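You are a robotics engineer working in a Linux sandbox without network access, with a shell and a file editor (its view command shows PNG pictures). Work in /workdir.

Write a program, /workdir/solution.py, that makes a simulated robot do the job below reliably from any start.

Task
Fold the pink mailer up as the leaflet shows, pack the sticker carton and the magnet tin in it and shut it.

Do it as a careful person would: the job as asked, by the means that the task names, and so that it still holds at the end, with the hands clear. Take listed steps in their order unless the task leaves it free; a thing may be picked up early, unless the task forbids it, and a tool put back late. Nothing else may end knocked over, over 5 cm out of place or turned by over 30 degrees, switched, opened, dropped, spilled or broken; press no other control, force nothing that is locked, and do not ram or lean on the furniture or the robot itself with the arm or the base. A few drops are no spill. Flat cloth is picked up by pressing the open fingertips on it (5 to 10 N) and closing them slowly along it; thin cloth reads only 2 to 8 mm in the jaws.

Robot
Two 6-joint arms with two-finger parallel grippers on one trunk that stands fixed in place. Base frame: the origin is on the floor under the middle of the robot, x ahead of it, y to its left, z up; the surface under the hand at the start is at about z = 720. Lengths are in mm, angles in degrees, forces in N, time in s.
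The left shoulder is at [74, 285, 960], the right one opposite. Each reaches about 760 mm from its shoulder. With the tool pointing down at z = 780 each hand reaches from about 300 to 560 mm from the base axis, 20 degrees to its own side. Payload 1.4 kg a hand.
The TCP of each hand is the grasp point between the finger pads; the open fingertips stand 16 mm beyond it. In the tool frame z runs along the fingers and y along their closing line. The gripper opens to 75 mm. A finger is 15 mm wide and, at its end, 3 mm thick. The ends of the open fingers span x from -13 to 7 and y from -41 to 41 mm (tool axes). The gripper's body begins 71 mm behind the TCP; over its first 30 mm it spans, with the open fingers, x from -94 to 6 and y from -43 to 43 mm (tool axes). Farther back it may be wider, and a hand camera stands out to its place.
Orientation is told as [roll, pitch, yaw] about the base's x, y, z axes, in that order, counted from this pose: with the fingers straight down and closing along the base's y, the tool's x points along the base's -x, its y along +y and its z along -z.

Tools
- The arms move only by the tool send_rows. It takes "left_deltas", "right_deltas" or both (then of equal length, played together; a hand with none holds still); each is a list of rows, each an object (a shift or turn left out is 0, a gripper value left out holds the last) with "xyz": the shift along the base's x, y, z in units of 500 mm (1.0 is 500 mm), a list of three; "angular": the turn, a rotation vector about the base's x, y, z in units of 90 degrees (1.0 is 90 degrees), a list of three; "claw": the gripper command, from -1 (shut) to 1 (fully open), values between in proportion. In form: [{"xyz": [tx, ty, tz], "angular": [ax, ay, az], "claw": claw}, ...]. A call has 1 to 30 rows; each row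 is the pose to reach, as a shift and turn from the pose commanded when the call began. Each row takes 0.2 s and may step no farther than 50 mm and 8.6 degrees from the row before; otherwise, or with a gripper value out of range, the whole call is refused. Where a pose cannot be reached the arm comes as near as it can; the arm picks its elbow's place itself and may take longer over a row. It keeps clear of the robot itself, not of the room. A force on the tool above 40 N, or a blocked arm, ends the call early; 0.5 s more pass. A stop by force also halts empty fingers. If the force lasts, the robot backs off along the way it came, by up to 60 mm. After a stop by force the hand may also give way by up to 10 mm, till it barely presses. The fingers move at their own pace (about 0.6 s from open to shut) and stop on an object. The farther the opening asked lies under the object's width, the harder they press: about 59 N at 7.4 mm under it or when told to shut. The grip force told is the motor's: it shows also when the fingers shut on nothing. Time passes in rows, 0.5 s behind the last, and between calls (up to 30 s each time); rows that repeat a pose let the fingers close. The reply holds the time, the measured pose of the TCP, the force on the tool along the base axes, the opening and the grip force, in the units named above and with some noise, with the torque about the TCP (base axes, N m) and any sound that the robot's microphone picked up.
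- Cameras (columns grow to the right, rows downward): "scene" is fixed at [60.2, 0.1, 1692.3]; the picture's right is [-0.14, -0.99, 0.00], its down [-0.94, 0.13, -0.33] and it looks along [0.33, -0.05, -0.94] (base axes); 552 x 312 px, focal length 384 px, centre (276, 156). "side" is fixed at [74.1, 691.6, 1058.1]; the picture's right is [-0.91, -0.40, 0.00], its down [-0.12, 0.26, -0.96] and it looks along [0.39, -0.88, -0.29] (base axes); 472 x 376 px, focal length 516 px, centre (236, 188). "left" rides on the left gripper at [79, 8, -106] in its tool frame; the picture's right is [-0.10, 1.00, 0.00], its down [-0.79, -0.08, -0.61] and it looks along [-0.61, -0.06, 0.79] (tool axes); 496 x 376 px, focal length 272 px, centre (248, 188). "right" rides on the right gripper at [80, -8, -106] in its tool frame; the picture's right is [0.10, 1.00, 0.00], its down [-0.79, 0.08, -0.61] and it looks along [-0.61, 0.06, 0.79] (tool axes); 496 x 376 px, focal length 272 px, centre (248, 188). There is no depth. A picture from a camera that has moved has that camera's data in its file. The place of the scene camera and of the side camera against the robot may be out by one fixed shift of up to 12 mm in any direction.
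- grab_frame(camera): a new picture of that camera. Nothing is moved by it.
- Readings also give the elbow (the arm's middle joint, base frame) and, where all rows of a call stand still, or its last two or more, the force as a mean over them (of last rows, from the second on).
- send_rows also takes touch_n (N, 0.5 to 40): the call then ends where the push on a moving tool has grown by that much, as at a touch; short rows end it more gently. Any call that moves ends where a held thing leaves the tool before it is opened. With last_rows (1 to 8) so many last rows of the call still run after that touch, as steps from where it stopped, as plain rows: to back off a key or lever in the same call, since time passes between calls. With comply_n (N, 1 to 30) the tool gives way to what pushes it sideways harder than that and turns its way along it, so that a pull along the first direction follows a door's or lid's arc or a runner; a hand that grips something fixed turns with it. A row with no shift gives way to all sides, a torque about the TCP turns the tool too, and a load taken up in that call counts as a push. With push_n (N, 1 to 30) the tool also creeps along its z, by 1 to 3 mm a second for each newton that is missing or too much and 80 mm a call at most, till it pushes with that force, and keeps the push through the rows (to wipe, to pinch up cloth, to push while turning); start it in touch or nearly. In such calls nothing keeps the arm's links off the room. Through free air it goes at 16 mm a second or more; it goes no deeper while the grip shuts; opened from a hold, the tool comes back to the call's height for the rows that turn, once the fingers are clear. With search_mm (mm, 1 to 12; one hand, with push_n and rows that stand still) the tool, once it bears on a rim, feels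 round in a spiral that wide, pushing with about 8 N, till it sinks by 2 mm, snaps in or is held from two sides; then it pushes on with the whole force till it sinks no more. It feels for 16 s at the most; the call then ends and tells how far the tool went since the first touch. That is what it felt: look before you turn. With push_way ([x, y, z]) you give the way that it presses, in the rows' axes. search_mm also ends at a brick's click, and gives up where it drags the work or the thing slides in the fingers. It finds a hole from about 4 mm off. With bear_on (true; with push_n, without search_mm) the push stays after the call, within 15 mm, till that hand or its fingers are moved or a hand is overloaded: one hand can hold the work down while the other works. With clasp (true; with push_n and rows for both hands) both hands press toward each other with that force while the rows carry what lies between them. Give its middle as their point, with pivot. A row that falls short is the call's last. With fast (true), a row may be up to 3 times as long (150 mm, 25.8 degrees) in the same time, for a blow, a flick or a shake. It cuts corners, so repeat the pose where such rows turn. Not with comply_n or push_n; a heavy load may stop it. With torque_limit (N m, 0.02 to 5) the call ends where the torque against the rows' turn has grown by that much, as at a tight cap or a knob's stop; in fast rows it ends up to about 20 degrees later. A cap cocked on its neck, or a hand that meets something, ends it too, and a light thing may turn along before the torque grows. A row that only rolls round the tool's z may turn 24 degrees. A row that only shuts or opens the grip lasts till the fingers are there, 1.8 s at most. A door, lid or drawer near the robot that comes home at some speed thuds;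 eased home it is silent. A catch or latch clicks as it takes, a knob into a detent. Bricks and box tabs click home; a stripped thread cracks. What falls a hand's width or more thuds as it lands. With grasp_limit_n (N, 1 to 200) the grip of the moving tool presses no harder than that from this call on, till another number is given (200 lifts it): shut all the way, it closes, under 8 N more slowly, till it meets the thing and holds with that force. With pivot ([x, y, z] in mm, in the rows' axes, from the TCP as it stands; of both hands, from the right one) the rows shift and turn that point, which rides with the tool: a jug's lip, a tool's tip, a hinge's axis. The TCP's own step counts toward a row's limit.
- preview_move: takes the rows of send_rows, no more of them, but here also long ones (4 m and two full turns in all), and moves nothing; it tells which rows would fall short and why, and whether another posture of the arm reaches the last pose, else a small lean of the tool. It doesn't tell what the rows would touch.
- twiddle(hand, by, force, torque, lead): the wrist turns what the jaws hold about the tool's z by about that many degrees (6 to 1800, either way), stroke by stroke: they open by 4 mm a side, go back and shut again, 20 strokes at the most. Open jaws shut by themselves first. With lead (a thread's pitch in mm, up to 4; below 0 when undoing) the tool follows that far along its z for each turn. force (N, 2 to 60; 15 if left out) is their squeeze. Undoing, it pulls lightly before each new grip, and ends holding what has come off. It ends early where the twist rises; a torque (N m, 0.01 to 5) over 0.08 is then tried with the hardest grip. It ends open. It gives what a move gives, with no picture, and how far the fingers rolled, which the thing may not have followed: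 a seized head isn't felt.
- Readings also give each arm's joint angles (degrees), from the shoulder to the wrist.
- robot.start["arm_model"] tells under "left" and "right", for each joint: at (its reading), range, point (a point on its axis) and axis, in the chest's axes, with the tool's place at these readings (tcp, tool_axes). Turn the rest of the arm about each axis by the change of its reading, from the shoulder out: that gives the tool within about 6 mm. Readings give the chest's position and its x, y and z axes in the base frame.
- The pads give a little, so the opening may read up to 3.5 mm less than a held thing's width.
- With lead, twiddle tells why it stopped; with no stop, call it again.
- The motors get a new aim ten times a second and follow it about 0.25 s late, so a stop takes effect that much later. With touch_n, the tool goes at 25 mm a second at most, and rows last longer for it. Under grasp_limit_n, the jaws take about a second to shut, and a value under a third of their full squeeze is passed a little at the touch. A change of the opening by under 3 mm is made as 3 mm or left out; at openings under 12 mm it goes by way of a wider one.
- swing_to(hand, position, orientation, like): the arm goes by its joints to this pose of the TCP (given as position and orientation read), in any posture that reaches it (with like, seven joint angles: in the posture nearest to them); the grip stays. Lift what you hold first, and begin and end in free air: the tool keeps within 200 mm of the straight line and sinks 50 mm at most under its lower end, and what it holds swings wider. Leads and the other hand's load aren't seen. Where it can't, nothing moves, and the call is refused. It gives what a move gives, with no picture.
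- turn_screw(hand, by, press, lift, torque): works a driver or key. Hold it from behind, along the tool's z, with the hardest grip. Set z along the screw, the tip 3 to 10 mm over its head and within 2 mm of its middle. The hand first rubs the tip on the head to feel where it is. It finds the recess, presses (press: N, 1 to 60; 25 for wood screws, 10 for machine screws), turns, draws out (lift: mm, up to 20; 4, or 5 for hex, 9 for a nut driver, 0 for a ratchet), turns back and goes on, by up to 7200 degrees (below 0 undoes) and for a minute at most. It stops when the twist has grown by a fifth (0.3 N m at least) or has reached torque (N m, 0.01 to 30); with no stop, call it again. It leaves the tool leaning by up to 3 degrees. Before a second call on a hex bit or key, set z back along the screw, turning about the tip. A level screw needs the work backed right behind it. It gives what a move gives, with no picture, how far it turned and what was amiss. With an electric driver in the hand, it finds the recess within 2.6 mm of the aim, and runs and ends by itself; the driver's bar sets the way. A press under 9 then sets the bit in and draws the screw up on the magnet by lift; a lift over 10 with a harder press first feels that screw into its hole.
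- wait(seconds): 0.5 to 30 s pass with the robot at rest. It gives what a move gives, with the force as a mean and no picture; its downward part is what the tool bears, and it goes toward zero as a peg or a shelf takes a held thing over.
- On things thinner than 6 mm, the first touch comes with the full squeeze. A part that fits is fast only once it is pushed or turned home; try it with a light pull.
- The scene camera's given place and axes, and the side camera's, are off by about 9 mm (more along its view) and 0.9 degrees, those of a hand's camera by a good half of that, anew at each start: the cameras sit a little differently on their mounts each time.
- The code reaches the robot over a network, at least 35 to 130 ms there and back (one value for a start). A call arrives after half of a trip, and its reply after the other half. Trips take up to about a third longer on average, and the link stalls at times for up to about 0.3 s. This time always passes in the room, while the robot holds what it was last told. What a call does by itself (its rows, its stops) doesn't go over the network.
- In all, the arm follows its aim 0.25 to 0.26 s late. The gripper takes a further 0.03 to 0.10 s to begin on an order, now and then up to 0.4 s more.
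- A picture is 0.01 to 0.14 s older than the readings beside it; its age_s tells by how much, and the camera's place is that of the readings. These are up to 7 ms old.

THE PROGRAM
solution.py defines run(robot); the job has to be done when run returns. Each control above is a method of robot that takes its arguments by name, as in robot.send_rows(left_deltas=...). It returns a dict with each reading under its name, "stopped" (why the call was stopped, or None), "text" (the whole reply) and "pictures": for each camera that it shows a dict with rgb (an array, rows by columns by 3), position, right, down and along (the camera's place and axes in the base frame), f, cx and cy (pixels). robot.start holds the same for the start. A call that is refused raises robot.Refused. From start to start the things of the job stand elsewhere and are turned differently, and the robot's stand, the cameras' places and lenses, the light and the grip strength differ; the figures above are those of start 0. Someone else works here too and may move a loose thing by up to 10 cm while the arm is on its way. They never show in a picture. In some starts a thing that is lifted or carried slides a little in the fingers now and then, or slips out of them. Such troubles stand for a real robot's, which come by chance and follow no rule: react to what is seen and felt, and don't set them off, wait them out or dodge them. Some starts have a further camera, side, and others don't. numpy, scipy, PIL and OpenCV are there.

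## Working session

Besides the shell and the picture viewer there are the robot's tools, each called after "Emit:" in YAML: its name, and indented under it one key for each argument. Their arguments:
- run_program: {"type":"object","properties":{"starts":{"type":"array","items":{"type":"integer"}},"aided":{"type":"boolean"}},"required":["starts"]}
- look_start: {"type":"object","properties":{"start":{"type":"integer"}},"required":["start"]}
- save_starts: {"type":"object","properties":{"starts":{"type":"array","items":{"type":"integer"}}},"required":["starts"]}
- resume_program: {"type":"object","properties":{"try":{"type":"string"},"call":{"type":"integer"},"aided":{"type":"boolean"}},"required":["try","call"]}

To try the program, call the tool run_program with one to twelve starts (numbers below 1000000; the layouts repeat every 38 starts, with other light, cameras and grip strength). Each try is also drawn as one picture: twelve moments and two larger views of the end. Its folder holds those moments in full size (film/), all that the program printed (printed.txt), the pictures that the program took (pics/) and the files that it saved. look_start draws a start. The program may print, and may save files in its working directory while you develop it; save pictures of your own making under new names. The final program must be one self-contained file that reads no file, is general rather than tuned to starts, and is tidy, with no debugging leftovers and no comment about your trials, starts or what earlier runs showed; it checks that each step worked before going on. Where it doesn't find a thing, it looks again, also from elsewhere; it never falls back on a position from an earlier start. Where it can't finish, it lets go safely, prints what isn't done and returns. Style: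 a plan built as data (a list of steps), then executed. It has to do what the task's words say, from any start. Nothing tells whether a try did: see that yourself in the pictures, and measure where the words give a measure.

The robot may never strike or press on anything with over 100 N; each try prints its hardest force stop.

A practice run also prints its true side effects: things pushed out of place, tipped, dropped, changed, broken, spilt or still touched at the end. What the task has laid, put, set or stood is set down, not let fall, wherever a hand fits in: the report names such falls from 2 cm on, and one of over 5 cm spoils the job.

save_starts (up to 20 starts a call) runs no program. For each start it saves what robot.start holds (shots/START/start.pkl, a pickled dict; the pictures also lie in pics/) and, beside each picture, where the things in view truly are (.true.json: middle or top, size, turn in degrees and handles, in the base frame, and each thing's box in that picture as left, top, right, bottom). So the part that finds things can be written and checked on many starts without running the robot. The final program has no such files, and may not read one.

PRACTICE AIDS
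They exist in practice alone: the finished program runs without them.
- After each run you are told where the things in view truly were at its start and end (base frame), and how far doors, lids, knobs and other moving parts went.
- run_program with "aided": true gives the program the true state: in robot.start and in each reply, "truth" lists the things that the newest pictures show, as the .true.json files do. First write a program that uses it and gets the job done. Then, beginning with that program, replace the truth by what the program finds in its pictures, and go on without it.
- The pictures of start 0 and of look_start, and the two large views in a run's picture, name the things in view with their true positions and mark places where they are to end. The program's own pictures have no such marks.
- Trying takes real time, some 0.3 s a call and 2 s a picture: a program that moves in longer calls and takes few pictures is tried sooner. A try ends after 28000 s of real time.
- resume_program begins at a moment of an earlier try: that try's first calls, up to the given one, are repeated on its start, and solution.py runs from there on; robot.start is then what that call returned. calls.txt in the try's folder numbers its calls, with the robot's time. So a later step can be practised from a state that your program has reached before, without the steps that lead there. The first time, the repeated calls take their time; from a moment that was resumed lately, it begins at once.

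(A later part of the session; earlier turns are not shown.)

```bash
cd /workdir; ls; wc -l src/*; cat src/50_job.py
```

```text
dev
pics
runs
shots
solution.py
src
src_ctx10a
src_ctx11a
src_ctx8a
src_ctx9a
src_old
start0
v
  147 src/10_geometry.py
  291 src/20_vision.py
   68 src/25_things.py
  269 src/30_arms.py
  111 src/40_calibrate.py
  151 src/50_job.py
  124 src/60_hand.py
   96 src/62_moving.py
  246 src/64_box.py
  144 src/66_lid.py
  137 src/70_packing.py
   96 src/80_plan.py
 1880 total

# ---------------------------------------------------------------- keeping track and keeping clear

BEAM_X, BEAM_TOP = 160.0, 875.0
WORK_X, HANDS_ROOM = 408.0, (180, 0, 0)
CARD_GRID = np.array([(x, y, CARD / 2) for x in np.arange(-216, 217, 12.0) for y in np.arange(-114, 280, 12.0)])
CARD_PANEL = np.concatenate([panel_at(CARD_GRID[:, :2]).astype(int) - 1, RIM_PANEL[::3]])
CARD_GRID = np.vstack([CARD_GRID, RIM_POINT[::3] + CARD / 2 * UP])[CARD_PANEL >= 0]
CARD_PANEL = CARD_PANEL[CARD_PANEL >= 0]


def card_points(mailer):
    return placed(np.array(list(mailer.frames().values())), CARD_PANEL, CARD_GRID)


def balls_at(points, radius):
    return np.pad(points, ((0, 0), (0, 1)), constant_values=radius)


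LEAFLET_GRID = np.array([turn((0, 1, 0), -LEAFLET_LEAN) @ (height, y, -15)
                         for height in range(0, 301, 25) for y in np.linspace(-0.5, 0.5, 18) * LEAFLET_WIDTH])
THING_GRID = np.array([(x, y, THING_HEIGHT / 2) for x in (-28, 0, 28) for y in (-18, 0, 18)])


def gap(balls, others):
    return (cdist(balls[:, :3], others[:, :3]) - balls[:, 3:] - others[:, 3]).min()


def beam_gap(balls):
    hand = balls[:len(HAND_BALLS) + 2 * len(FINGER_BALLS)]
    return (np.hypot(np.maximum(hand[:, 0] - BEAM_X, 0), np.maximum(hand[:, 2] - BEAM_TOP, 0)) - hand[:, 3]).min()


def other(hand):
    return HANDS[1 - HANDS.index(hand)]


class Job:
    """The robot and what it knows of the things on the table."""

    def __init__(self, robot):
        self.rig = Rig(robot)
        self.arms = self.rig.arms
        self.mailer = self.leaflet = self.carried = None
        self.things, self.packed, self.locked = {}, set(), set()

    def obstacles(self):
        balls = [np.zeros((1, 4))] + [balls_at(apply(place, THING_GRID), 10) for place in self.things.values()]
        if self.mailer is not None:
            balls.append(balls_at(card_points(self.mailer), 3))
        if self.leaflet is not None:
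            balls.append(balls_at(apply(self.leaflet, LEAFLET_GRID), 17))
        return np.vstack(balls)

    def station(self, yaw, y=0.0, x=WORK_X, room=HANDS_ROOM):
        """Where the mailer is worked on at some turn: as far out as the arms like it and the leaflet allows."""
        place = on_table(x, y, yaw)
        outline = card_points(self.mailer.but(place=place))
        points = apply(inverse(self.leaflet), np.vstack([outline, place[:3, 3] + room]))
        points = points[np.abs(points[:, 1]) < LEAFLET_WIDTH / 2 + 40]
        excess = (points[:, 0] - points[:, 2] / np.tan(np.radians(LEAFLET_LEAN))).max(initial=-np.inf) + 14
        return shifted(place, (-max(0.0, excess) / self.leaflet[0, 0], 0, 0))

    def room(self, hand, pose, width, obstacles):
        balls = self.arms[hand].balls(pose, width)
        return min(gap(balls, obstacles), beam_gap(balls) + 10, (balls[:, 2] - balls[:, 3]).min() - TABLE_Z)

    def route(self, hand, goal, width):
        """The shortest of some ways by the joints to a pose that keeps clear of everything."""
        arm = self.arms[hand]
        obstacles = np.vstack([self.obstacles(), self.arms[other(hand)].balls()])
        start, width = arm.aim, max(width, arm.opening)
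        needed = min(20, self.room(hand, start, width, obstacles) - 2, self.room(hand, goal, width, obstacles) - 2)

        def ways_out(pose):
            shifts = [(0, 0, 70), (0, 0, 150), (-30, 0, 220), -80 * pose[:3, 2], (0, 110 * arm.side, 60), (-60, 60 * arm.side, 60)]
            return [[]] + [[via] for via in (shifted(pose, shift) for shift in shifts) if arm.margin(via) > 0]

        def length(poses):
            return sum(np.linalg.norm(b[:3, 3] - a[:3, 3]) + 20 for a, b in zip([start] + poses, poses))

        routes = [first + middle + last + [goal] for first in ways_out(start) for last in ways_out(goal)
                  for middle in ([], [shifted(PARKED[hand], (0, 0, 60))])]
        best = (-np.inf, None)
        for poses in sorted(routes, key=length):
            joints = [arm.joints_for(pose) for pose in [start] + poses]
            least = np.inf
            for q in (a + share * (b - a) for a, b in zip(joints, joints[1:]) for share in np.arange(1, 13) / 12):
                least = min(least, self.room(hand, arm.at_joints(q), width, obstacles))
                if least < best[0]:
                    break
            if least >= needed:
                return poses
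            if least > best[0]:
                best = (least, poses)
        return best[1]

    def go(self, hand, pose, width=None):
        """Takes a hand through free air to a pose."""
        arm = self.arms[hand]
        width = arm.opening if width is None else width
        if arm.margin(pose) < -3:
            raise Trouble(f"the {hand} hand cannot reach")
        for _ in range(2):
            if np.any(np.array(apart(arm.aim, pose)) > 0.5) or width != arm.opening:
                if self.rig.travel(hand, self.route(hand, pose, width), width):
                    break
            if apart(arm.pose, pose)[0] < 15:
                return
            self.rig.aim_anew(arm, self.rig.reply)
        raise Trouble(f"the {hand} hand met something on its way")

    def watch(self, hand, target=None):
        """Takes a hand to where its camera looks at the mailer from its own side."""
        arm = self.arms[hand]
        target = apply(self.mailer.place, (0, 15, 40)) if target is None else target
        obstacles = np.vstack([self.obstacles(), self.arms[other(hand)].balls()])
        for distance in range(340, 560, 25):
            for ahead in (0.15, 0.4, -0.1, 0.7):
                pose = tool_at(target, (ahead, -0.75 * arm.side, -1), np.array([-1.0, 0.3 * arm.side, 0]))
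                eye = target - distance * pose[:3, :3] @ unit([-0.35, 0, 0.94])
                pose = shifted(pose, eye - apply(pose, arm.mount[:3, 3]))
                if arm.margin(pose) > 5 and self.room(hand, pose, FULL_WIDTH, obstacles) > 45:
                    return self.go(hand, pose)
        return self.go(hand, PARKED[hand])

    def track(self, *ranges, hands=HANDS):
        """Looks at the mailer, and takes over its place and its angles, which may have changed within some ranges."""
        for hand in hands:
            self.watch(hand)
        pictures = [self.rig.look(name) for name in ("scene", *hands)]
        fixed = {f"{side} {part}" for side in self.locked for part in SIDE_PARTS}
        ranges = [group for group in ranges if fixed.isdisjoint(group)]
        fits = []
        for reach, turns in ((0, None), (40, np.arange(-15, 16, 3)), (140, np.arange(-60, 61, 4)), (280, np.arange(-180, 180, 5))):
            guess = search_mailer(pictures[0], self.mailer, reach, turns) if reach else self.mailer
            for group in ranges:
                guess = scan_creases(pictures, guess, group)
            loose = {name: 4.0 for name, angle in guess.angles.items() if angle and name not in fixed}
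            loose |= {name: 6.0 for group in ranges for names in group for name in names.split(", ")}
            fits.append(Fit(pictures, guess, loose=loose))
            fit = max(fits, key=Fit.share)
            if fit.share() > (0.7 if reach < 100 else 0.5):
                break
        if fit.share() < 0.36:
            raise Trouble("the mailer is not to be made out")
        self.mailer = fit.mailer
        return fit

    def assume(self, angles):
        self.mailer = self.mailer.but(angles)
```

```bash
cd /workdir; cat src/20_vision.py
```

```text
# ---------------------------------------------------------------- pictures

MAP_SCALE, MAP_ORIGIN = 4.0, np.array([-240.0, -140.0])


def panel_map():
    """A picture of the flat blank that holds each panel's number, from 1."""
    numbers = np.zeros((int(440 * MAP_SCALE), int(480 * MAP_SCALE)), np.uint8)
    outlines = [(n, panel[3]) for n, panel in enumerate(PANELS.values(), 1)] + [(0, slot) for slot in SLOTS]
    for number, outline in outlines:
        cv2.fillPoly(numbers, [np.round((outline - MAP_ORIGIN) * MAP_SCALE).astype(np.int32)], number)
    return numbers


PANEL_MAP = panel_map()


def panel_at(xy):
    cells = np.round((xy - MAP_ORIGIN) * MAP_SCALE)
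    cells = np.clip(np.nan_to_num(cells), 0, np.array(PANEL_MAP.shape[::-1]) - 1).astype(int)
    return PANEL_MAP[cells[..., 1], cells[..., 0]]


def rim_points(spacing=4.0):
    """Points on the panels' outlines: panel index, place, outward normal, and whether the card is cut there."""
    rows = []
    for index, outline in [(n, panel[3]) for n, panel in enumerate(PANELS.values())] + [(0, slot) for slot in SLOTS]:
        corners = np.array(outline, float)
        for a, b in zip(corners, np.roll(corners, -1, 0)):
            count = int(round(np.linalg.norm(b - a) / spacing))
            for point in a + (b - a) * (np.arange(count)[:, None] + 0.5) / max(count, 1):
                for normal in (unit([a[1] - b[1], b[0] - a[0]]) * sign for sign in (1, -1)):
                    if panel_at(point - 0.8 * normal) == index + 1 != panel_at(point + 0.8 * normal):
                        rows.append((index, *point, 0, *normal, 0, panel_at(point + 0.8 * normal) == 0))
    rows = np.array(rows)
    return rows[:, 0].astype(int), rows[:, 1:4], rows[:, 4:7], rows[:, 7] > 0


RIM_PANEL, RIM_POINT, RIM_NORMAL, RIM_CUT = rim_points()


class Picture:
    """A picture with its camera, whose frame has x to the right, y down and z along the view."""

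    def __init__(self, shot, level=None):
        self.rgb = np.asarray(shot["rgb"], np.float32)
        axes = np.column_stack([shot["right"], shot["down"], shot["along"]])
        self.camera = frame(Rotation.from_matrix(axes).as_matrix(), shot["position"])
        self.focal, self.centre = shot["f"], np.array([shot["cx"], shot["cy"]]) - 0.5
        self.pink = self.rgb @ np.float32([1, -2, 1])
        self.soft = cv2.GaussianBlur(self.rgb, (0, 0), 1)
        self.pinkness = self.soft @ np.float32([1, -2, 1]) / (self.soft.sum(2) + 60)
        self.level = np.percentile(self.pinkness, 98.5) - 0.055 if level is None else level
        self.free = np.ones(self.pink.shape, np.float32)
        self.slack = (0.15, 0.7)

    @property
    def eye(self):
        return self.camera[:3, 3]

    def project(self, points, camera=None):
        local = apply(inverse(self.camera if camera is None else camera), points)
        return self.centre + self.focal * local[..., :2] / np.maximum(local[..., 2:], 1.0)

    def ray(self, pixel, camera=None):
        offset = (np.asarray(pixel, float) - self.centre) / self.focal
        rotation = (self.camera if camera is None else camera)[:3, :3]
        return np.concatenate([offset, np.ones_like(offset[..., :1])], -1) @ rotation.T

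    def on_level(self, pixel, z):
        return to_level(self.eye, self.ray(pixel), z)

    def evidence(self):
        """1 where the mailer shows, -1 where the table or the room's floor does, 0 elsewhere."""
        pink = self.pinkness > self.level
        tinted = self.soft @ np.float32([1, 0, -1]) > 0.07 * self.soft.sum(2)
        return self.free * (pink.astype(np.float32) - (tinted & ~pink))

    def covered(self, outlines):
        mask = np.zeros(self.pink.shape, np.uint8)
        for outline in outlines:
            cv2.fillPoly(mask, [np.clip(self.project(outline) * 8, -3e4, 3e4).astype(np.int32)], 1, shift=3)
        return mask


def to_level(eye, rays, z):
    return eye + rays * (z - eye[2]) / np.minimum(rays[..., 2:], -1e-3)


def sample(image, pixels):
    pixels = np.clip(pixels, -50, 5000).astype(np.float32)
    if pixels.ndim == 2:
        return sample(image, pixels[:, None])[:, 0]
    return cv2.remap(image, pixels[..., 0], pixels[..., 1], cv2.INTER_LINEAR, borderValue=0)


def from_above(picture, image, middle, cells, cell, z=TABLE_Z):
    """An image redrawn as a map of a level, with x along its rows and so many cells to each side of a middle."""
    x, y = np.meshgrid(*[middle[k] + np.arange(-cells, cells + 1) * cell for k in (0, 1)])
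    return sample(image, picture.project(np.stack([x, y, np.full_like(x, z)], -1)))


def search_mailer(picture, mailer, reach, turns, cell=4.0):
    """The mailer at the place within a reach, and the turn, that fits a picture best."""
    half, spare = int(330 / cell), int(reach / cell)
    middle = mailer.place[:3, 3]
    evidence = from_above(picture, picture.evidence(), middle, half + spare, cell, TABLE_Z + CARD / 2)
    best = (-np.inf, None)
    for yaw in yaw_of(mailer.place) + np.asarray(turns):
        shape = np.zeros((2 * half + 1,) * 2, np.float32)
        for outline in mailer.but(place=on_table(*middle[:2], yaw)).outlines():
            shadow = to_level(picture.eye, outline - picture.eye, TABLE_Z + CARD / 2) - middle
            cv2.fillPoly(shape, [np.clip(8 * (shadow[:, :2] / cell + half), -3e4, 3e4).astype(np.int32)], 1, shift=3)
        pattern = 1.5 * shape - 0.5 * cv2.dilate(shape, np.ones((9, 9)))
        _, score, _, corner = cv2.minMaxLoc(cv2.matchTemplate(evidence, pattern, cv2.TM_CCORR))
        if score > best[0]:
            best = (score, on_table(*(middle[:2] + (np.array(corner) - spare) * cell), yaw))
    return mailer.but(place=best[1])


def scan_creases(pictures, mailer, ranges):
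    """The mailer with the angles, of some ranges or as they are, at which it best covers what is pink."""
    evidences = [picture.evidence() for picture in pictures]
    choices = [{}] + [{name: value for names, value in zip(ranges, values) for name in names.split(", ")}
                      for values in itertools.product(*ranges.values())]

    def score(angles):
        outlines = mailer.but(angles).outlines()
        change = sum(abs(angle - mailer.angles[name]) for name, angle in angles.items())
        return sum(cv2.sumElems(evidence * picture.covered(outlines))[0] for picture, evidence in zip(pictures, evidences)) - change

    return mailer.but(max(choices, key=score))


def find_steps(picture, pixels, normals, radius):
    """Along each normal, how far off the pink ends and how sharply (0 where it can't be seen)."""
    if not len(pixels):
        return np.zeros(0), np.zeros(0)
    steps = np.arange(-radius - 2.5, radius + 3, 0.5)
    lines = pixels[:, None] + steps[None, :, None] * normals[:, None]
    profile = sample(picture.pink, lines)
    along = normals[:, None, ::-1] * [1, -1]
    profile = (profile + sample(picture.pink, lines + along) + sample(picture.pink, lines - along)) / 3
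    kernel = np.float32([[0.5, 1, 1, 0.7, 0, -0.7, -1, -1, -0.5]]) / 3.2
    drop = cv2.filter2D(profile, -1, kernel)
    drop[cv2.erode(sample(picture.free, lines), np.ones((1, 9))) < 0.99] = 0
    weighted = drop * (1 - 0.3 * (steps / (radius + 2.5)) ** 2)
    peak = np.argmax(weighted[:, 4:-4], 1) + 4
    a, b, c = (drop[np.arange(len(peak)), peak + k] for k in (-1, 0, 1))
    offset = steps[peak] + 0.25 * np.clip((a - c) / np.minimum(a - 2 * b + c, -1e-3), -2, 2)
    return offset, np.where((b >= a) & (b >= c) & (a > 0) & (c > 0), b, 0)


def nearest_card(frames, eye, rays):
    """How many ray lengths from an eye each ray first meets the mailer."""
    nearest = np.full(len(rays), np.inf)
    for number, f in enumerate(frames, 1):
        origin, ways = apply(inverse(f), eye), rays @ f[:3, :3]
        lengths = (CARD * (origin[2] > 0) - origin[2]) / np.where(np.abs(ways[:, 2]) < 1e-9, 1e-9, ways[:, 2])
        hit = (lengths > 0) & (panel_at(origin[:2] + lengths[:, None] * ways[:, :2]) == number)
        nearest = np.where(hit, np.minimum(nearest, lengths), nearest)
    return nearest


def placed(frames, panels, points):
    return np.einsum("nij,nj->ni", frames[panels, :3, :3], points) + frames[panels, :3, 3]


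def visible_rim(picture, camera, frames):
    """The rim points at which a picture should show the end of the pink: panel, point, pixel, outward normal."""
    eye = camera[:3, 3]
    upper = np.array([apply(inverse(f), eye)[2] > 0 for f in frames])[RIM_PANEL]
    points = RIM_POINT + np.outer(upper, CARD * UP)
    spots = placed(frames, RIM_PANEL, points)
    pixels = picture.project(spots, camera)

    def moved(step):
        return picture.project(placed(frames, RIM_PANEL, points + step), camera) - pixels

    normals = moved(np.cross(UP, RIM_NORMAL))[:, ::-1] * [1, -1]
    normals /= np.linalg.norm(normals, axis=1, keepdims=True) + 1e-9
    breadth = (moved(-20 * RIM_NORMAL) * normals).sum(1)
    normals *= -np.sign(breadth)[:, None]
    cut_shows = RIM_CUT & ((moved(np.outer(1 - 2 * upper, CARD * UP)) * normals).sum(1) > 1.3)
    clear = np.isinf(nearest_card(frames, eye, picture.ray(pixels + 2.5 * normals, camera)))
    seen = nearest_card(frames, eye, spots - eye) > 1 - 4 / np.linalg.norm(spots - eye, axis=1)
    keep = seen & (clear | cut_shows) & (np.abs(breadth) > 3) & (sample(picture.free, pixels) > 0.99)
    keep &= (spots - eye) @ camera[:3, 2] > 30
    return RIM_PANEL[keep], points[keep], pixels[keep], normals[keep]


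class Fit:
    """The mailer fitted to the pink's edges in some pictures, from a guess and how far that may be off."""

    def __init__(self, pictures, guess, slack=(8.0, 3.0), loose=None, radii=(8, 6, 4, 3, 2)):
        self.pictures, self.guess, self.loose = pictures, guess, loose or {}
        self.spread = np.concatenate([(slack[0], slack[0], slack[1]), list(self.loose.values())]
                                     + [np.repeat(picture.slack, 3) for picture in pictures])
        x = np.zeros(len(self.spread))
        is_angle = (np.arange(len(x)) >= 3) & (np.arange(len(x)) < 3 + len(self.loose))
        for radius in radii:
            self.match(x, radius)
            result = least_squares(self.misfit, x, loss="cauchy", f_scale=max(0.7, radius / 4), max_nfev=5)
            x = np.where(is_angle, np.clip(result.x, -2.5, 2.5), result.x)
        self.mailer, self.cameras = self.state(x)
        fitting = np.concatenate([mark[0] for mark in self.marks])[np.abs(result.fun[:-len(x)]) < 1.2]
        self.found = np.bincount(fitting, minlength=len(NAMES))

    def state(self, x):
        values = x * self.spread
        angles = {name: self.guess.angles[name] + value for name, value in zip(self.loose, values[3:])}
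        twists = values[3 + len(self.loose):].reshape(-1, 6)
        return (self.guess.but(angles, self.guess.place @ twist([0, 0, values[2], *values[:2], 0])),
                [picture.camera @ twist(t) for picture, t in zip(self.pictures, twists)])

    def match(self, x, radius):
        mailer, cameras = self.state(x)
        frames = np.array(list(mailer.frames().values()))
        self.marks, self.expected = [], np.zeros(len(NAMES), int)
        for picture, camera in zip(self.pictures, cameras):
            panels, points, pixels, normals = visible_rim(picture, camera, frames)
            self.expected += np.bincount(panels, minlength=len(NAMES))
            offset, strength = find_steps(picture, pixels, normals, radius)
            good = strength > max(6.0, 0.25 * np.percentile(np.append(strength, 0), 95))
            self.marks.append((panels[good], points[good], (pixels + offset[:, None] * normals)[good], normals[good]))

    def misfit(self, x):
        mailer, cameras = self.state(x)
        frames = np.array(list(mailer.frames().values()))
        errors = [((picture.project(placed(frames, panels, points), camera) - pixels) * normals).sum(1)
                  for picture, camera, (panels, points, pixels, normals) in zip(self.pictures, cameras, self.marks)]
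        return np.concatenate(errors + [0.5 * x])

    def share(self, names=NAMES):
        """How much of the edges that should show of some panels was found."""
        indices = [NAMES.index(name) for name in names]
        return self.found[indices].sum() / (self.expected[indices].sum() + 3)


# A finger's sections, from its tip back: tool z, least and most tool x, thickness.
FINGER = np.array([(16, -5, 6.5, 2.5), (-4, -22, 6.5, 5), (-24, -38, 6.5, 12), (-40, -56, 6.5, 20), (-60, -92, 6.5, 28)])
GRIPPER_BODY = np.array([(x, y, z) for x in (-94, 7) for y in (-65, 65) for z in (-60, -72)], float)


def finger_section(section, side, width):
    z, x0, x1, thick = section
    return [(x, side * (width / 2 + y), z) for x in (x0, x1) for y in (0, thick)]


def hide_gripper(picture, tool, width, margin):
    """Marks the part of a picture that a gripper covers as not free."""
    parts = [GRIPPER_BODY] + [np.array(finger_section(a, side, width) + finger_section(b, side, width))
                              for a, b in zip(FINGER, FINGER[1:]) for side in (-1, 1)]
    covered = np.zeros(picture.free.shape, np.uint8)
    for part in parts:
        corners = np.clip(picture.project(apply(tool, part)), -2000, 2000)
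        cv2.fillConvexPoly(covered, cv2.convexHull(corners.astype(np.int32)), 1)
    picture.free[cv2.dilate(covered, np.ones((2 * margin + 1,) * 2)) > 0] = 0


def hide_balls(picture, balls):
    ring = np.column_stack([np.cos(np.arange(12) * np.pi / 6), np.sin(np.arange(12) * np.pi / 6)])
    outlines = []
    for ball in balls:
        if (ball[:3] - picture.eye) @ picture.camera[:3, 2] > 1.5 * ball[3]:
            across = np.linalg.svd((ball[:3] - picture.eye)[None])[2][1:]
            outlines.append(ball[:3] + (ball[3] + 3) * ring @ across)
    picture.free[picture.covered(outlines) > 0] = 0


FINGERTIP_MARK = np.array([5.3, 39.7, 16.0])


def find_fingertips(picture, tool):
    """The pixels of the two open fingers' foremost points, or None."""
    grey = cv2.GaussianBlur(picture.rgb.max(2), (0, 0), 0.7)
    found = []
    for side in (-1, 1):
        u, v = np.round(picture.project(apply(tool, FINGERTIP_MARK * [1, side, 1]))).astype(int)
        patch = cv2.resize(grey[v - 35:v + 60, u - 45:u + 45], None, fx=4, fy=4, interpolation=cv2.INTER_LINEAR)
        dark, light = np.percentile(patch[-60:], 15), np.percentile(patch[:120], 30)
        _, labels, stats, _ = cv2.connectedComponentsWithStats((patch < (dark + light) / 2).astype(np.uint8))
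        if light < 1.6 * dark or len(stats) < 2:
            return None
        rows, columns = np.nonzero(labels == 1 + np.argmax(stats[1:, cv2.CC_STAT_AREA]))
        top = rows < rows.min() + 8
        if rows.min() < 8 or np.ptp(columns[top]) > 45:
            return None
        found.append(np.array([u - 45 + columns[top].mean() / 4 - 0.375, v - 35 + rows.min() / 4 - 0.5]))
    return np.array(found)
```

```bash
cd /workdir; cat src/10_geometry.py src/25_things.py src/30_arms.py
```

```text
import contextlib
import itertools
import re
from collections import namedtuple
from functools import partial

import cv2
import numpy as np
from scipy.optimize import least_squares
from scipy.spatial.distance import cdist
from scipy.spatial.transform import Rotation

# ---------------------------------------------------------------- frames

TABLE_Z = 720.0
UP = np.array([0.0, 0.0, 1.0])
TOOL_DOWN = np.diag([-1.0, 1.0, -1.0])
HANDS = ("left", "right")


def unit(v):
    v = np.asarray(v, float)
    return v / np.linalg.norm(v)


def capped(v, most):
    return v * min(1.0, most / (np.linalg.norm(v) + 1e-9))


def turn(axis, degrees):
    return cv2.Rodrigues(unit(axis) * np.radians(degrees))[0]


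def frame(rotation=None, position=(0, 0, 0)):
    result = np.eye(4)
    if rotation is not None:
        result[:3, :3] = rotation
    result[:3, 3] = position
    return result


def inverse(f):
    return frame(f[:3, :3].T, -f[:3, :3].T @ f[:3, 3])


def apply(f, points):
    return np.asarray(points, float) @ f[:3, :3].T + f[:3, 3]


def twist(x):
    """The frame given by a rotation vector in degrees and a shift."""
    return frame(cv2.Rodrigues(np.radians(np.asarray(x[:3], float)))[0], x[3:6])


def turn_about(point, axis, degrees):
    rotation = turn(axis, degrees)
    return frame(rotation, point - rotation @ np.asarray(point, float))


def on_table(x, y, yaw):
    return frame(turn(UP, yaw), (x, y, TABLE_Z))


def yaw_of(f):
    return np.degrees(np.arctan2(f[1, 0], f[0, 0]))


def wrap(degrees):
    return (degrees + 180.0) % 360.0 - 180.0


# ---------------------------------------------------------------- the mailer
# The mailer's frame lies on the table under the middle of its floor, with x
# along its long side and y toward the lid. Outlines are those of the flat blank.

CARD = 2.6
FLOOR_X, FLOOR_Y, WALL = 93.1, 56.5, 59.2
EAR_X, EAR_END = 89.9, 142.2
TOP_X, INNER_X, INNER_END = 152.3, 159.2, 217.0
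LID_Y, TUCK_Y, TUCK_END = 115.7, 225.3, 278.0
WING_X, WING_END = 82.0, 131.7
SLOT_X, SLOT_Y = (84.3, 88.7), (18.0, 42.0)


def mirrored(points, sx=1, sy=1):
    return [(sx * x, sy * y) for x, y in points]


def both_halves(points):
    return points + mirrored(points, sx=-1)[::-1]


def mailer_panels():
    """name: (parent, a point of the hinge, the way from the hinge into the panel, outline)."""
    notch = [(10 * np.sin(a), -LID_Y + 10 * np.cos(a)) for a in np.radians([90, 68, 45, 22, 1])]
    corner = [(58.5 + 19 * np.cos(a), TUCK_END - 19 + 19 * np.sin(a)) for a in np.radians([0, 22, 45, 68, 90])]
    panels = {
        "floor": (None, None, None, both_halves([(FLOOR_X, -FLOOR_Y), (FLOOR_X, FLOOR_Y)])),
        "front": ("floor", (0, -FLOOR_Y), (0, -1), both_halves([(EAR_X, -FLOOR_Y), (EAR_X, -LID_Y)] + notch)),
        "back": ("floor", (0, FLOOR_Y), (0, 1), both_halves([(EAR_X, FLOOR_Y), (EAR_X, LID_Y)])),
        "lid": ("back", (0, LID_Y), (0, 1), both_halves([(WING_X, LID_Y), (WING_X, TUCK_Y)])),
        "tuck": ("lid", (0, TUCK_Y), (0, 1), both_halves([(77.5, TUCK_Y)] + corner)),
    }
    ear = [(EAR_X, 59.8), (138.5, 60.6), (EAR_END, 64.5), (EAR_END, 97.8), (117.3, 111.8), (EAR_X, 113.8)]
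    wing = [(WING_X, 117.8), (94, 120.7), (104, 127.2), (113.8, 136.6), (123.7, 151), (WING_END, 164),
            (WING_END, 200.8), (WING_X, 218.3)]
    for s, side in ((-1, "left"), (1, "right")):
        def strip(x0, y0, x1, y1):
            return mirrored([(x0, -y0), (x1, -y1), (x1, y1), (x0, y0)], s)
        panels[side + " outer"] = ("floor", (s * FLOOR_X, 0), (s, 0), strip(FLOOR_X, 58, TOP_X, 58))
        panels[side + " top"] = (side + " outer", (s * TOP_X, 0), (s, 0), strip(TOP_X, 54.8, INNER_X, 54.6))
        panels[side + " inner"] = (side + " top", (s * INNER_X, 0), (s, 0), strip(INNER_X, 54.6, INNER_END, 51.8))
        panels[side + " front ear"] = ("front", (s * EAR_X, 0), (s, 0), mirrored(ear, s, -1))
        panels[side + " back ear"] = ("back", (s * EAR_X, 0), (s, 0), mirrored(ear, s))
        panels[side + " wing"] = ("lid", (s * WING_X, 0), (s, 0), mirrored(wing, s))
    return panels


PANELS = mailer_panels()
SLOTS = [mirrored([(SLOT_X[0], SLOT_Y[0]), (SLOT_X[1], SLOT_Y[0]), (SLOT_X[1], SLOT_Y[1]), (SLOT_X[0], SLOT_Y[1])],
                  sx, sy) for sx in (-1, 1) for sy in (-1, 1)]


NAMES = list(PANELS)
SIDE_PARTS = ("outer", "top", "inner", "front ear", "back ear")


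class Mailer:
    """Where the mailer lies and how far each crease is folded, named by the panel beyond it."""

    def __init__(self, place, angles=None):
        self.place = place
        self.angles = dict.fromkeys(NAMES[1:], 0.0) | (angles or {})

    def but(self, angles=None, place=None):
        return Mailer(self.place if place is None else place, self.angles | (angles or {}))

    def frames(self):
        """For each panel, the frame that takes it from the flat blank to where it is."""
        frames = {"floor": self.place}
        for name, angle in self.angles.items():
            parent, hinge, way, _ = PANELS[name]
            frames[name] = frames[parent] @ turn_about((*hinge, CARD / 2), (way[1], -way[0], 0), angle)
        return frames

    def outlines(self):
        return [apply(f, [(x, y, CARD / 2) for x, y in PANELS[name][3]]) for name, f in self.frames().items()]

# ---------------------------------------------------------------- the other things

THING_HEIGHT = 17.0
THING_WIDTH = {"carton": 48.0, "tin": 54.0}
LEAFLET_WIDTH, LEAFLET_LEAN = 420.0, 62.0


def thing_layers(picture, name, free):
    """Three images: where a thing's own colour shows, how light it is, and where neither wood nor pink shows."""
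    red, green, blue = np.log(np.moveaxis(picture.rgb, 2, 0) + 15)
    greener, bluer = (tint - np.median(tint[free]) for tint in (green - red, blue - red))
    foreign = np.clip(np.maximum(greener, bluer - 0.25) / 0.1, 0, 1)
    if name == "carton":
        layers = np.clip((greener - 0.22) / 0.25, 0, 1), red, foreign
    else:
        layers = np.clip((blue - green - 0.2) / 0.2, 0, 1), blue + np.clip(blue - green, 0, 1), foreign
    return [np.where(free, layer, np.median(layer[free])) for layer in layers]


def thing_patterns(name, yaw, cell):
    """What those images are weighted with, round the middle of the thing's top."""
    def zone(least, most):
        inside = np.clip(0.5 + np.minimum(out - least, most - out) / cell, 0, 1)
        return (inside / inside.sum()).astype(np.float32)

    x, y = np.meshgrid(*[np.arange(-int(52 / cell), int(52 / cell) + 1) * cell] * 2)
    if name == "carton":
        along, across = np.abs(np.tensordot(turn(UP, -yaw)[:2, :2], [x, y], 1))
        out = np.maximum(along - 37.5, across - 24)
        return zone(-5.5, 0) - zone(-30, -7), 0.5 * (zone(-10, -5.5) - zone(-5.5, -1.5)), zone(-30, 0)
    out = np.hypot(x, y) - 27
    return 3 * (zone(-30, -6) - zone(-4, 8)), zone(-5, 0) - zone(0, 5), zone(-30, -1)


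def spot_thing(picture, name, middle, reach, level=TABLE_Z):
    """The place of a thing that lies on a level within a reach of a point, and how well it matches, up to about 1."""
    pixels = np.stack(np.meshgrid(*map(np.arange, picture.free.shape[::-1])), -1)
    free = (picture.free > 0) & (picture.on_level(pixels, level)[..., 0] > 170)
    if not free.any():
        return None, 0.0
    layers, yaw = thing_layers(picture, name, free), 90.0
    for cell, spare, turns in ((3.0, int(reach / 3), np.arange(-90, 90, 10)), (1.0, 7, np.arange(-8, 9, 1))):
        maps = [from_above(picture, layer, middle, int(52 / cell) + spare, cell, level + THING_HEIGHT) for layer in layers]
        matches = []
        for angle in yaw + turns if name == "carton" else [0.0]:
            colour, edge, filled = (cv2.matchTemplate(image, pattern, cv2.TM_CCORR)
                                    for image, pattern in zip(maps, thing_patterns(name, angle, cell)))
            _, score, _, corner = cv2.minMaxLoc(np.minimum(colour, 0.3) + np.minimum(edge, 4 * colour) + 1.5 * (filled - 1))
            matches.append((score, angle, middle[:2] + (np.array(corner) - spare) * cell))
        score, yaw, middle = max(matches, key=lambda match: match[0])
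    return frame(turn(UP, yaw), (*middle, level)), score


def find_leaflet(picture, mailer):
    """The middle of the leaflet's foot, with x pointing away from the robot: the longest step from wood to paper."""
    free = picture.free * (1 - cv2.dilate(picture.covered(mailer.outlines()), np.ones((7, 7))))
    blue = np.log(picture.soft[..., 2] + 10)
    grid = np.stack(np.meshgrid(np.arange(-180, 220, 3.0), np.arange(-600, 601, 6.0), [0.0]), -1)[:, :, 0]
    best = (-np.inf, None)
    for yaw in np.arange(-36, 37, 1.5):
        pixels = picture.project(apply(on_table(670, 0, yaw), grid))
        shade, seen = sample(blue, pixels), sample(free, pixels) > 0.99
        step = (np.clip(shade[:, 4:] - shade[:, :-4], -0.3, 0.3) - 0.08) * seen[:, 4:] * seen[:, :-4]
        _, score, _, (column, row) = cv2.minMaxLoc(cv2.blur(step, (3, int(LEAFLET_WIDTH / 6))))
        if score > best[0]:
            best = (score, on_table(670, 0, yaw) @ frame(position=grid[row, column + 2]))
    return best[1] if best[0] > 0.04 else None

# ---------------------------------------------------------------- the arms

JOINT_RANGE = np.array([[-148, 173], [-88, 118], [20, 175], [-88, 88], [2, 178], [-118, 118]], float)
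JOINT_STIFFNESS = np.array([80, 80, 80, 10, 10, 10]) * 1000.0
JOINT_FRICTION = np.array([4, 5, 4, 1, 0.7, 0.5])
UPPER_ARM, FOREARM, FOREARM_RISE, WRIST = 264.0, 245.0, 60.0, 74.0
WRIST_TO_TCP = np.array([44.0, 0.0, 166.3])
TIP = np.array([0.5, 0.0, 16.0])
FULL_WIDTH = 75.0


class Trouble(Exception):
    """A step that could not be done."""


def spin(axis, degrees):
    """A turn about one of the three coordinate axes."""
    c, s = np.cos(np.radians(degrees)), np.sin(np.radians(degrees))
    i, j = (axis + 1) % 3, (axis + 2) % 3
    rotation = np.eye(3)
    rotation[i, i], rotation[i, j], rotation[j, i], rotation[j, j] = c, -s, s, c
    return rotation


def arm_links(side, q):
    """The frames of turret, upper arm, forearm, wrist, hand and tool; side is 1 on the left and -1 on the right."""
    steps = (((60, 300 * side, 960), 2, -side * q[0]), ((20, 0, 0), 1, q[1]), ((0, 0, UPPER_ARM), 1, q[2]),
             ((-FOREARM_RISE, 0, FOREARM), 1, q[3]), ((0, 0, WRIST), 0, side * (90 - q[4])))
    links = [np.eye(4)]
    for shift, axis, angle in steps:
        links.append(links[-1] @ frame(spin(axis, angle), shift))
    roll = spin(2, -side * q[5])
    return links[1:] + [links[-1] @ frame(roll, roll @ WRIST_TO_TCP)]


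def arm_joints(side, tool):
    """The joint angles that put the tool there, or None beyond the arm's length."""
    x, z = tool[:3, 0], tool[:3, 2]
    wrist = apply(tool, -WRIST_TO_TCP) - (60, 300 * side, 960)
    heading = np.arctan2(wrist[1], wrist[0])
    out, across = np.array([np.cos(heading), np.sin(heading), 0]), np.array([-np.sin(heading), np.cos(heading), 0])
    pitch = np.arctan2(z @ out, z[2]) % (2 * np.pi)
    inward = np.cos(pitch) * out - np.sin(pitch) * UP
    roll = np.arctan2(np.cross(z, inward) @ x, inward @ x)
    r, h = wrist @ out - WRIST * np.sin(pitch) - 20, wrist[2] - WRIST * np.cos(pitch)
    a, b, d = UPPER_ARM, np.hypot(FOREARM, FOREARM_RISE), np.hypot(r, h)
    if not 60 < d < a + b:
        return None
    shoulder = np.arctan2(r, h) - np.arccos((a * a + d * d - b * b) / (2 * a * d))
    elbow = np.pi - np.arccos((a * a + b * b - d * d) / (2 * a * b)) + np.arctan2(FOREARM_RISE, FOREARM)
    return np.degrees([-side * heading, shoulder, elbow, pitch - shoulder - elbow,
                       np.pi / 2 + side * np.arcsin(np.clip(z @ across, -1, 1)), -side * roll])


HAND_BALLS = np.array([(-70, 18, -92, 27), (-70, -18, -92, 27), (-18, 18, -92, 27), (-18, -18, -92, 27), (-44, 0, -122, 44),
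                       (-44, 0, -166, 50), (86, 0, -116, 28), (35, 0, -105, 16)], float)
FINGER_BALLS = np.array([(0, 2, 8, 8), (-8, 3, -10, 15), (-20, 8, -34, 20), (-12, 12, -58, 19), (-42, 12, -52, 19),
                        (-72, 12, -62, 19)], float)


def arm_balls(side, q, width):
    """The arm as balls: middle and radius."""
    links = arm_links(side, q)
    hand = np.vstack([HAND_BALLS] + [(FINGER_BALLS + (0, width / 2, 0, 0)) * (1, s, 1, 1) for s in (-1, 1)])
    joints = [links[1][:3, 3], links[2][:3, 3], apply(links[2], (-60, 0, 50)), links[3][:3, 3], links[4][:3, 3]]
    limbs = [(*(a + (b - a) * k / n), radius) for a, b, radius, n in zip(joints, joints[1:], (50, 50, 40, 48), (7, 2, 6, 2))
             for k in range(n)]
    return np.vstack([np.column_stack([apply(links[-1], hand[:, :3]), hand[:, 3]]), limbs])


def tool_at(tip, pointing, camera_side):
    """The tool's frame with the middle of the fingertips at a point."""
    z = unit(pointing)
    x = unit(camera_side - z * np.dot(camera_side, z))
    rotation = np.column_stack([x, np.cross(z, x), z])
    return frame(rotation, tip - rotation @ TIP)


def shifted(f, shift):
    return frame(f[:3, :3], f[:3, 3] + shift)


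def between(a, b, share):
    rotation = cv2.Rodrigues(cv2.Rodrigues(b[:3, :3] @ a[:3, :3].T)[0] * share)[0] @ a[:3, :3]
    return frame(rotation, a[:3, 3] + share * (b[:3, 3] - a[:3, 3]))


def apart(a, b):
    """The distance and the angle between two frames."""
    cosine = (np.trace(b[:3, :3] @ a[:3, :3].T) - 1) / 2
    return np.linalg.norm(b[:3, 3] - a[:3, 3]), np.degrees(np.arccos(np.clip(cosine, -1, 1)))


def read_pose(reply, hand):
    rotation = Rotation.from_euler("xyz", reply[hand + "_orientation"], degrees=True).as_matrix()
    return frame(rotation @ TOOL_DOWN, reply[hand + "_position"])


class Arm:
    """One arm: what it reads, what it was told, and how the truth differs from both."""

    def __init__(self, name, start):
        self.name, self.side = name, 1 if name == "left" else -1
        self.offsets, self.shift = np.zeros(6), np.zeros(3)
        self.read(start)
        self.command, self.opening = self.reading, FULL_WIDTH
        self.mount = inverse(self.reading) @ Picture(start["pictures"][name]).camera

    def read(self, reply):
        self.reading = read_pose(reply, self.name)
        self.width, self.grip = reply[self.name + "_width"], reply[self.name + "_grip_force"]

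    def at_joints(self, q):
        return shifted(arm_links(self.side, q + self.offsets)[-1], self.shift)

    def as_true(self, tool):
        q = arm_joints(self.side, tool)
        return tool if q is None else self.at_joints(q)

    def joints_for(self, pose):
        q = arm_joints(self.side, shifted(pose, -self.shift))
        return None if q is None else q - self.offsets

    @property
    def pose(self):
        return self.as_true(self.reading)

    @property
    def aim(self):
        return self.as_true(self.command)

    @property
    def tip(self):
        return apply(self.pose, TIP)

    def balls(self, pose=None, width=None):
        q = self.joints_for(self.pose if pose is None else pose)
        return arm_balls(self.side, q + self.offsets, self.width if width is None else width) + (*self.shift, 0)

    def levers(self, q):
        tip = apply(self.at_joints(q), TIP)
        return np.array([apply(self.at_joints(q + 0.01 * step), TIP) - tip for step in np.eye(6)]) / np.radians(0.01)

    def pressing(self, pose, force):
        """The aim at which the soft arm, held at a pose, presses with a force at its fingertips."""
        q = self.joints_for(pose)
        if q is None:
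            raise Trouble(f"the {self.name} hand cannot reach")
        return self.at_joints(q + np.degrees(self.levers(q) @ force / JOINT_STIFFNESS))

    def push(self):
        """The force with which the fingertips press, told by how far the joints lag."""
        q = self.joints_for(self.pose)
        torques = np.radians(self.joints_for(self.aim) - q) * JOINT_STIFFNESS
        return np.linalg.lstsq(self.levers(q) / JOINT_FRICTION[:, None], torques / JOINT_FRICTION, rcond=None)[0]

    def margin(self, pose):
        """How many degrees the joints stay inside their ranges at a true pose."""
        q = self.joints_for(pose)
        return -90.0 if q is None else min((q - JOINT_RANGE[:, 0]).min(), (JOINT_RANGE[:, 1] - q).min())


class Rig:
    """Moves the hands along true poses and takes pictures with true camera places."""

    def __init__(self, robot):
        self.robot, self.reply = robot, robot.start
        self.arms = {name: Arm(name, robot.start) for name in HANDS}
        self.scene_fix, self.levels, self.clicks = np.eye(4), {}, 0

    def take(self, reply):
        self.reply = reply
        self.clicks += sum(line.count("click") for line in reply["text"].splitlines() if line.startswith("heard"))
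        for arm in self.arms.values():
            arm.read(reply)
        return reply

    def move(self, paths, step=40.0, swing=8.0, hold=0, carrying=False, restore=True, **options):
        """Plays {hand: [pose or (pose, opening), ...]} together. Tells why it stopped early, or None."""
        legs = max(len(path) for path in paths.values())
        now = {name: (self.arms[name].aim, self.arms[name].opening) for name in paths}
        rows = {name: [] for name in paths}
        for leg in range(legs):
            goals = {name: path[min(leg, len(path) - 1)] for name, path in paths.items()}
            goals = {name: goal if isinstance(goal, tuple) else (goal, now[name][1]) for name, goal in goals.items()}
            gaps = np.array([apart(now[name][0], goals[name][0]) for name in paths])
            count = max(1, int(np.ceil((gaps / (step, swing)).max() - 1e-3)))
            for name in paths:
                (a, open_a), (b, open_b) = now[name], goals[name]
                rows[name] += [(between(a, b, share), open_a + share * (open_b - open_a))
                               for share in np.arange(1, count + 1) / count]
            now = goals
        for name in paths:
            rows[name] += rows[name][-1:] * hold
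            if min(self.arms[name].margin(pose) for pose, _ in rows[name]) < -3:
                raise Trouble(f"the {name} hand cannot reach")
        for first in range(0, len(rows[name]), 30):
            stopped = self.send({name: rows[name][first:first + 30] for name in paths}, options, restore)
            if stopped and "left the tool" in stopped and not carrying:
                done = first + int(re.search(r"row (\d+)", stopped + " row 1")[1]) - 1
                return self.move({name: rows[name][done:] for name in paths}, step, swing, **options)
            if stopped:
                return stopped
        return None

    def travel(self, hand, poses, opening):
        """Takes a hand through some poses by its joints, and lets it come to rest."""
        arm = self.arms[hand]
        path, joints = [], [arm.joints_for(pose) for pose in [arm.aim] + poses]
        for a, b in zip(joints, joints[1:]):
            fine = [arm.at_joints(a + share * (b - a)) for share in np.linspace(0, 1, 9)]
            count = int(8 * max((np.array(apart(p, q)) / (45, 8)).max() for p, q in zip(fine, fine[1:]))) + 1
            path += [(arm.at_joints(a + (k + 1) / count * (b - a)), opening) for k in range(count)]
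        return self.move({hand: path}, step=48, swing=8.4, hold=1)

    def send(self, rows, options, restore):
        deltas, ends = {}, {}
        for name, poses in rows.items():
            arm = self.arms[name]
            deltas[name + "_deltas"] = []
            for pose, opening in poses:
                goal = arm_links(arm.side, arm.joints_for(pose))[-1]
                swing = Rotation.from_matrix(goal[:3, :3] @ arm.command[:3, :3].T).as_rotvec(degrees=True)
                deltas[name + "_deltas"].append({"xyz": ((goal[:3, 3] - arm.command[:3, 3]) / 500).tolist(),
                                                 "angular": (swing / 90).tolist(),
                                                 "claw": float(np.clip(2 * opening / FULL_WIDTH - 1, -1, 1))})
            ends[name] = (goal, opening)
        reply = self.take(self.robot.send_rows(**deltas, **options))
        resting = {name: [(arm.aim, arm.opening)] for name, arm in self.arms.items() if name not in rows}
        short = "out of reach" in reply["text"]
        for name, arm in self.arms.items():
            arm.command, arm.opening = ends.get(name, (arm.command, arm.opening))
            if reply["stopped"] or short:
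                self.aim_anew(arm, reply)
        if resting and restore and (short or "left the tool" in (reply["stopped"] or "")):
            self.move(resting, step=12, restore=False)
        return reply["stopped"]

    def aim_anew(self, arm, reply):
        """After a call that ended early, tells an arm to stay where it reads, so that its command is known again."""
        arm.command = read_pose(reply, arm.name)
        arm.opening = min(arm.opening, arm.width) if reply[arm.name + "_grip_force"] > 4 else arm.width
        with contextlib.suppress(self.robot.Refused):
            self.take(self.robot.swing_to(hand=arm.name, position=reply[arm.name + "_position"],
                                          orientation=reply[arm.name + "_orientation"],
                                          like=reply[arm.name + "_joint angles"]))

    def settle(self, goals, within=0.8, tries=3):
        """Trims the commands of hands in free air till they truly stand at their goals."""
        for _ in range(tries):
            errors = {name: goal[:3, 3] - self.arms[name].pose[:3, 3] for name, goal in goals.items()}
            errors = {name: error for name, error in errors.items() if np.linalg.norm(error) > within}
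            if not errors:
                break
            self.move({name: [frame(goals[name][:3, :3], self.arms[name].aim[:3, 3] + error)]
                       for name, error in errors.items()})

    def look(self, name):
        picture = Picture(self.robot.grab_frame(camera=name)["pictures"][name], self.levels.get(name))
        if name in self.arms:
            picture.camera = self.arms[name].pose @ self.arms[name].mount
            hide_gripper(picture, self.arms[name].pose, self.arms[name].width, 6)
        else:
            picture.camera, picture.slack = self.scene_fix @ picture.camera, (0.05, 1.0)
        for arm in self.arms.values():
            if arm.name != name:
                hide_balls(picture, arm.balls())
        return picture
```

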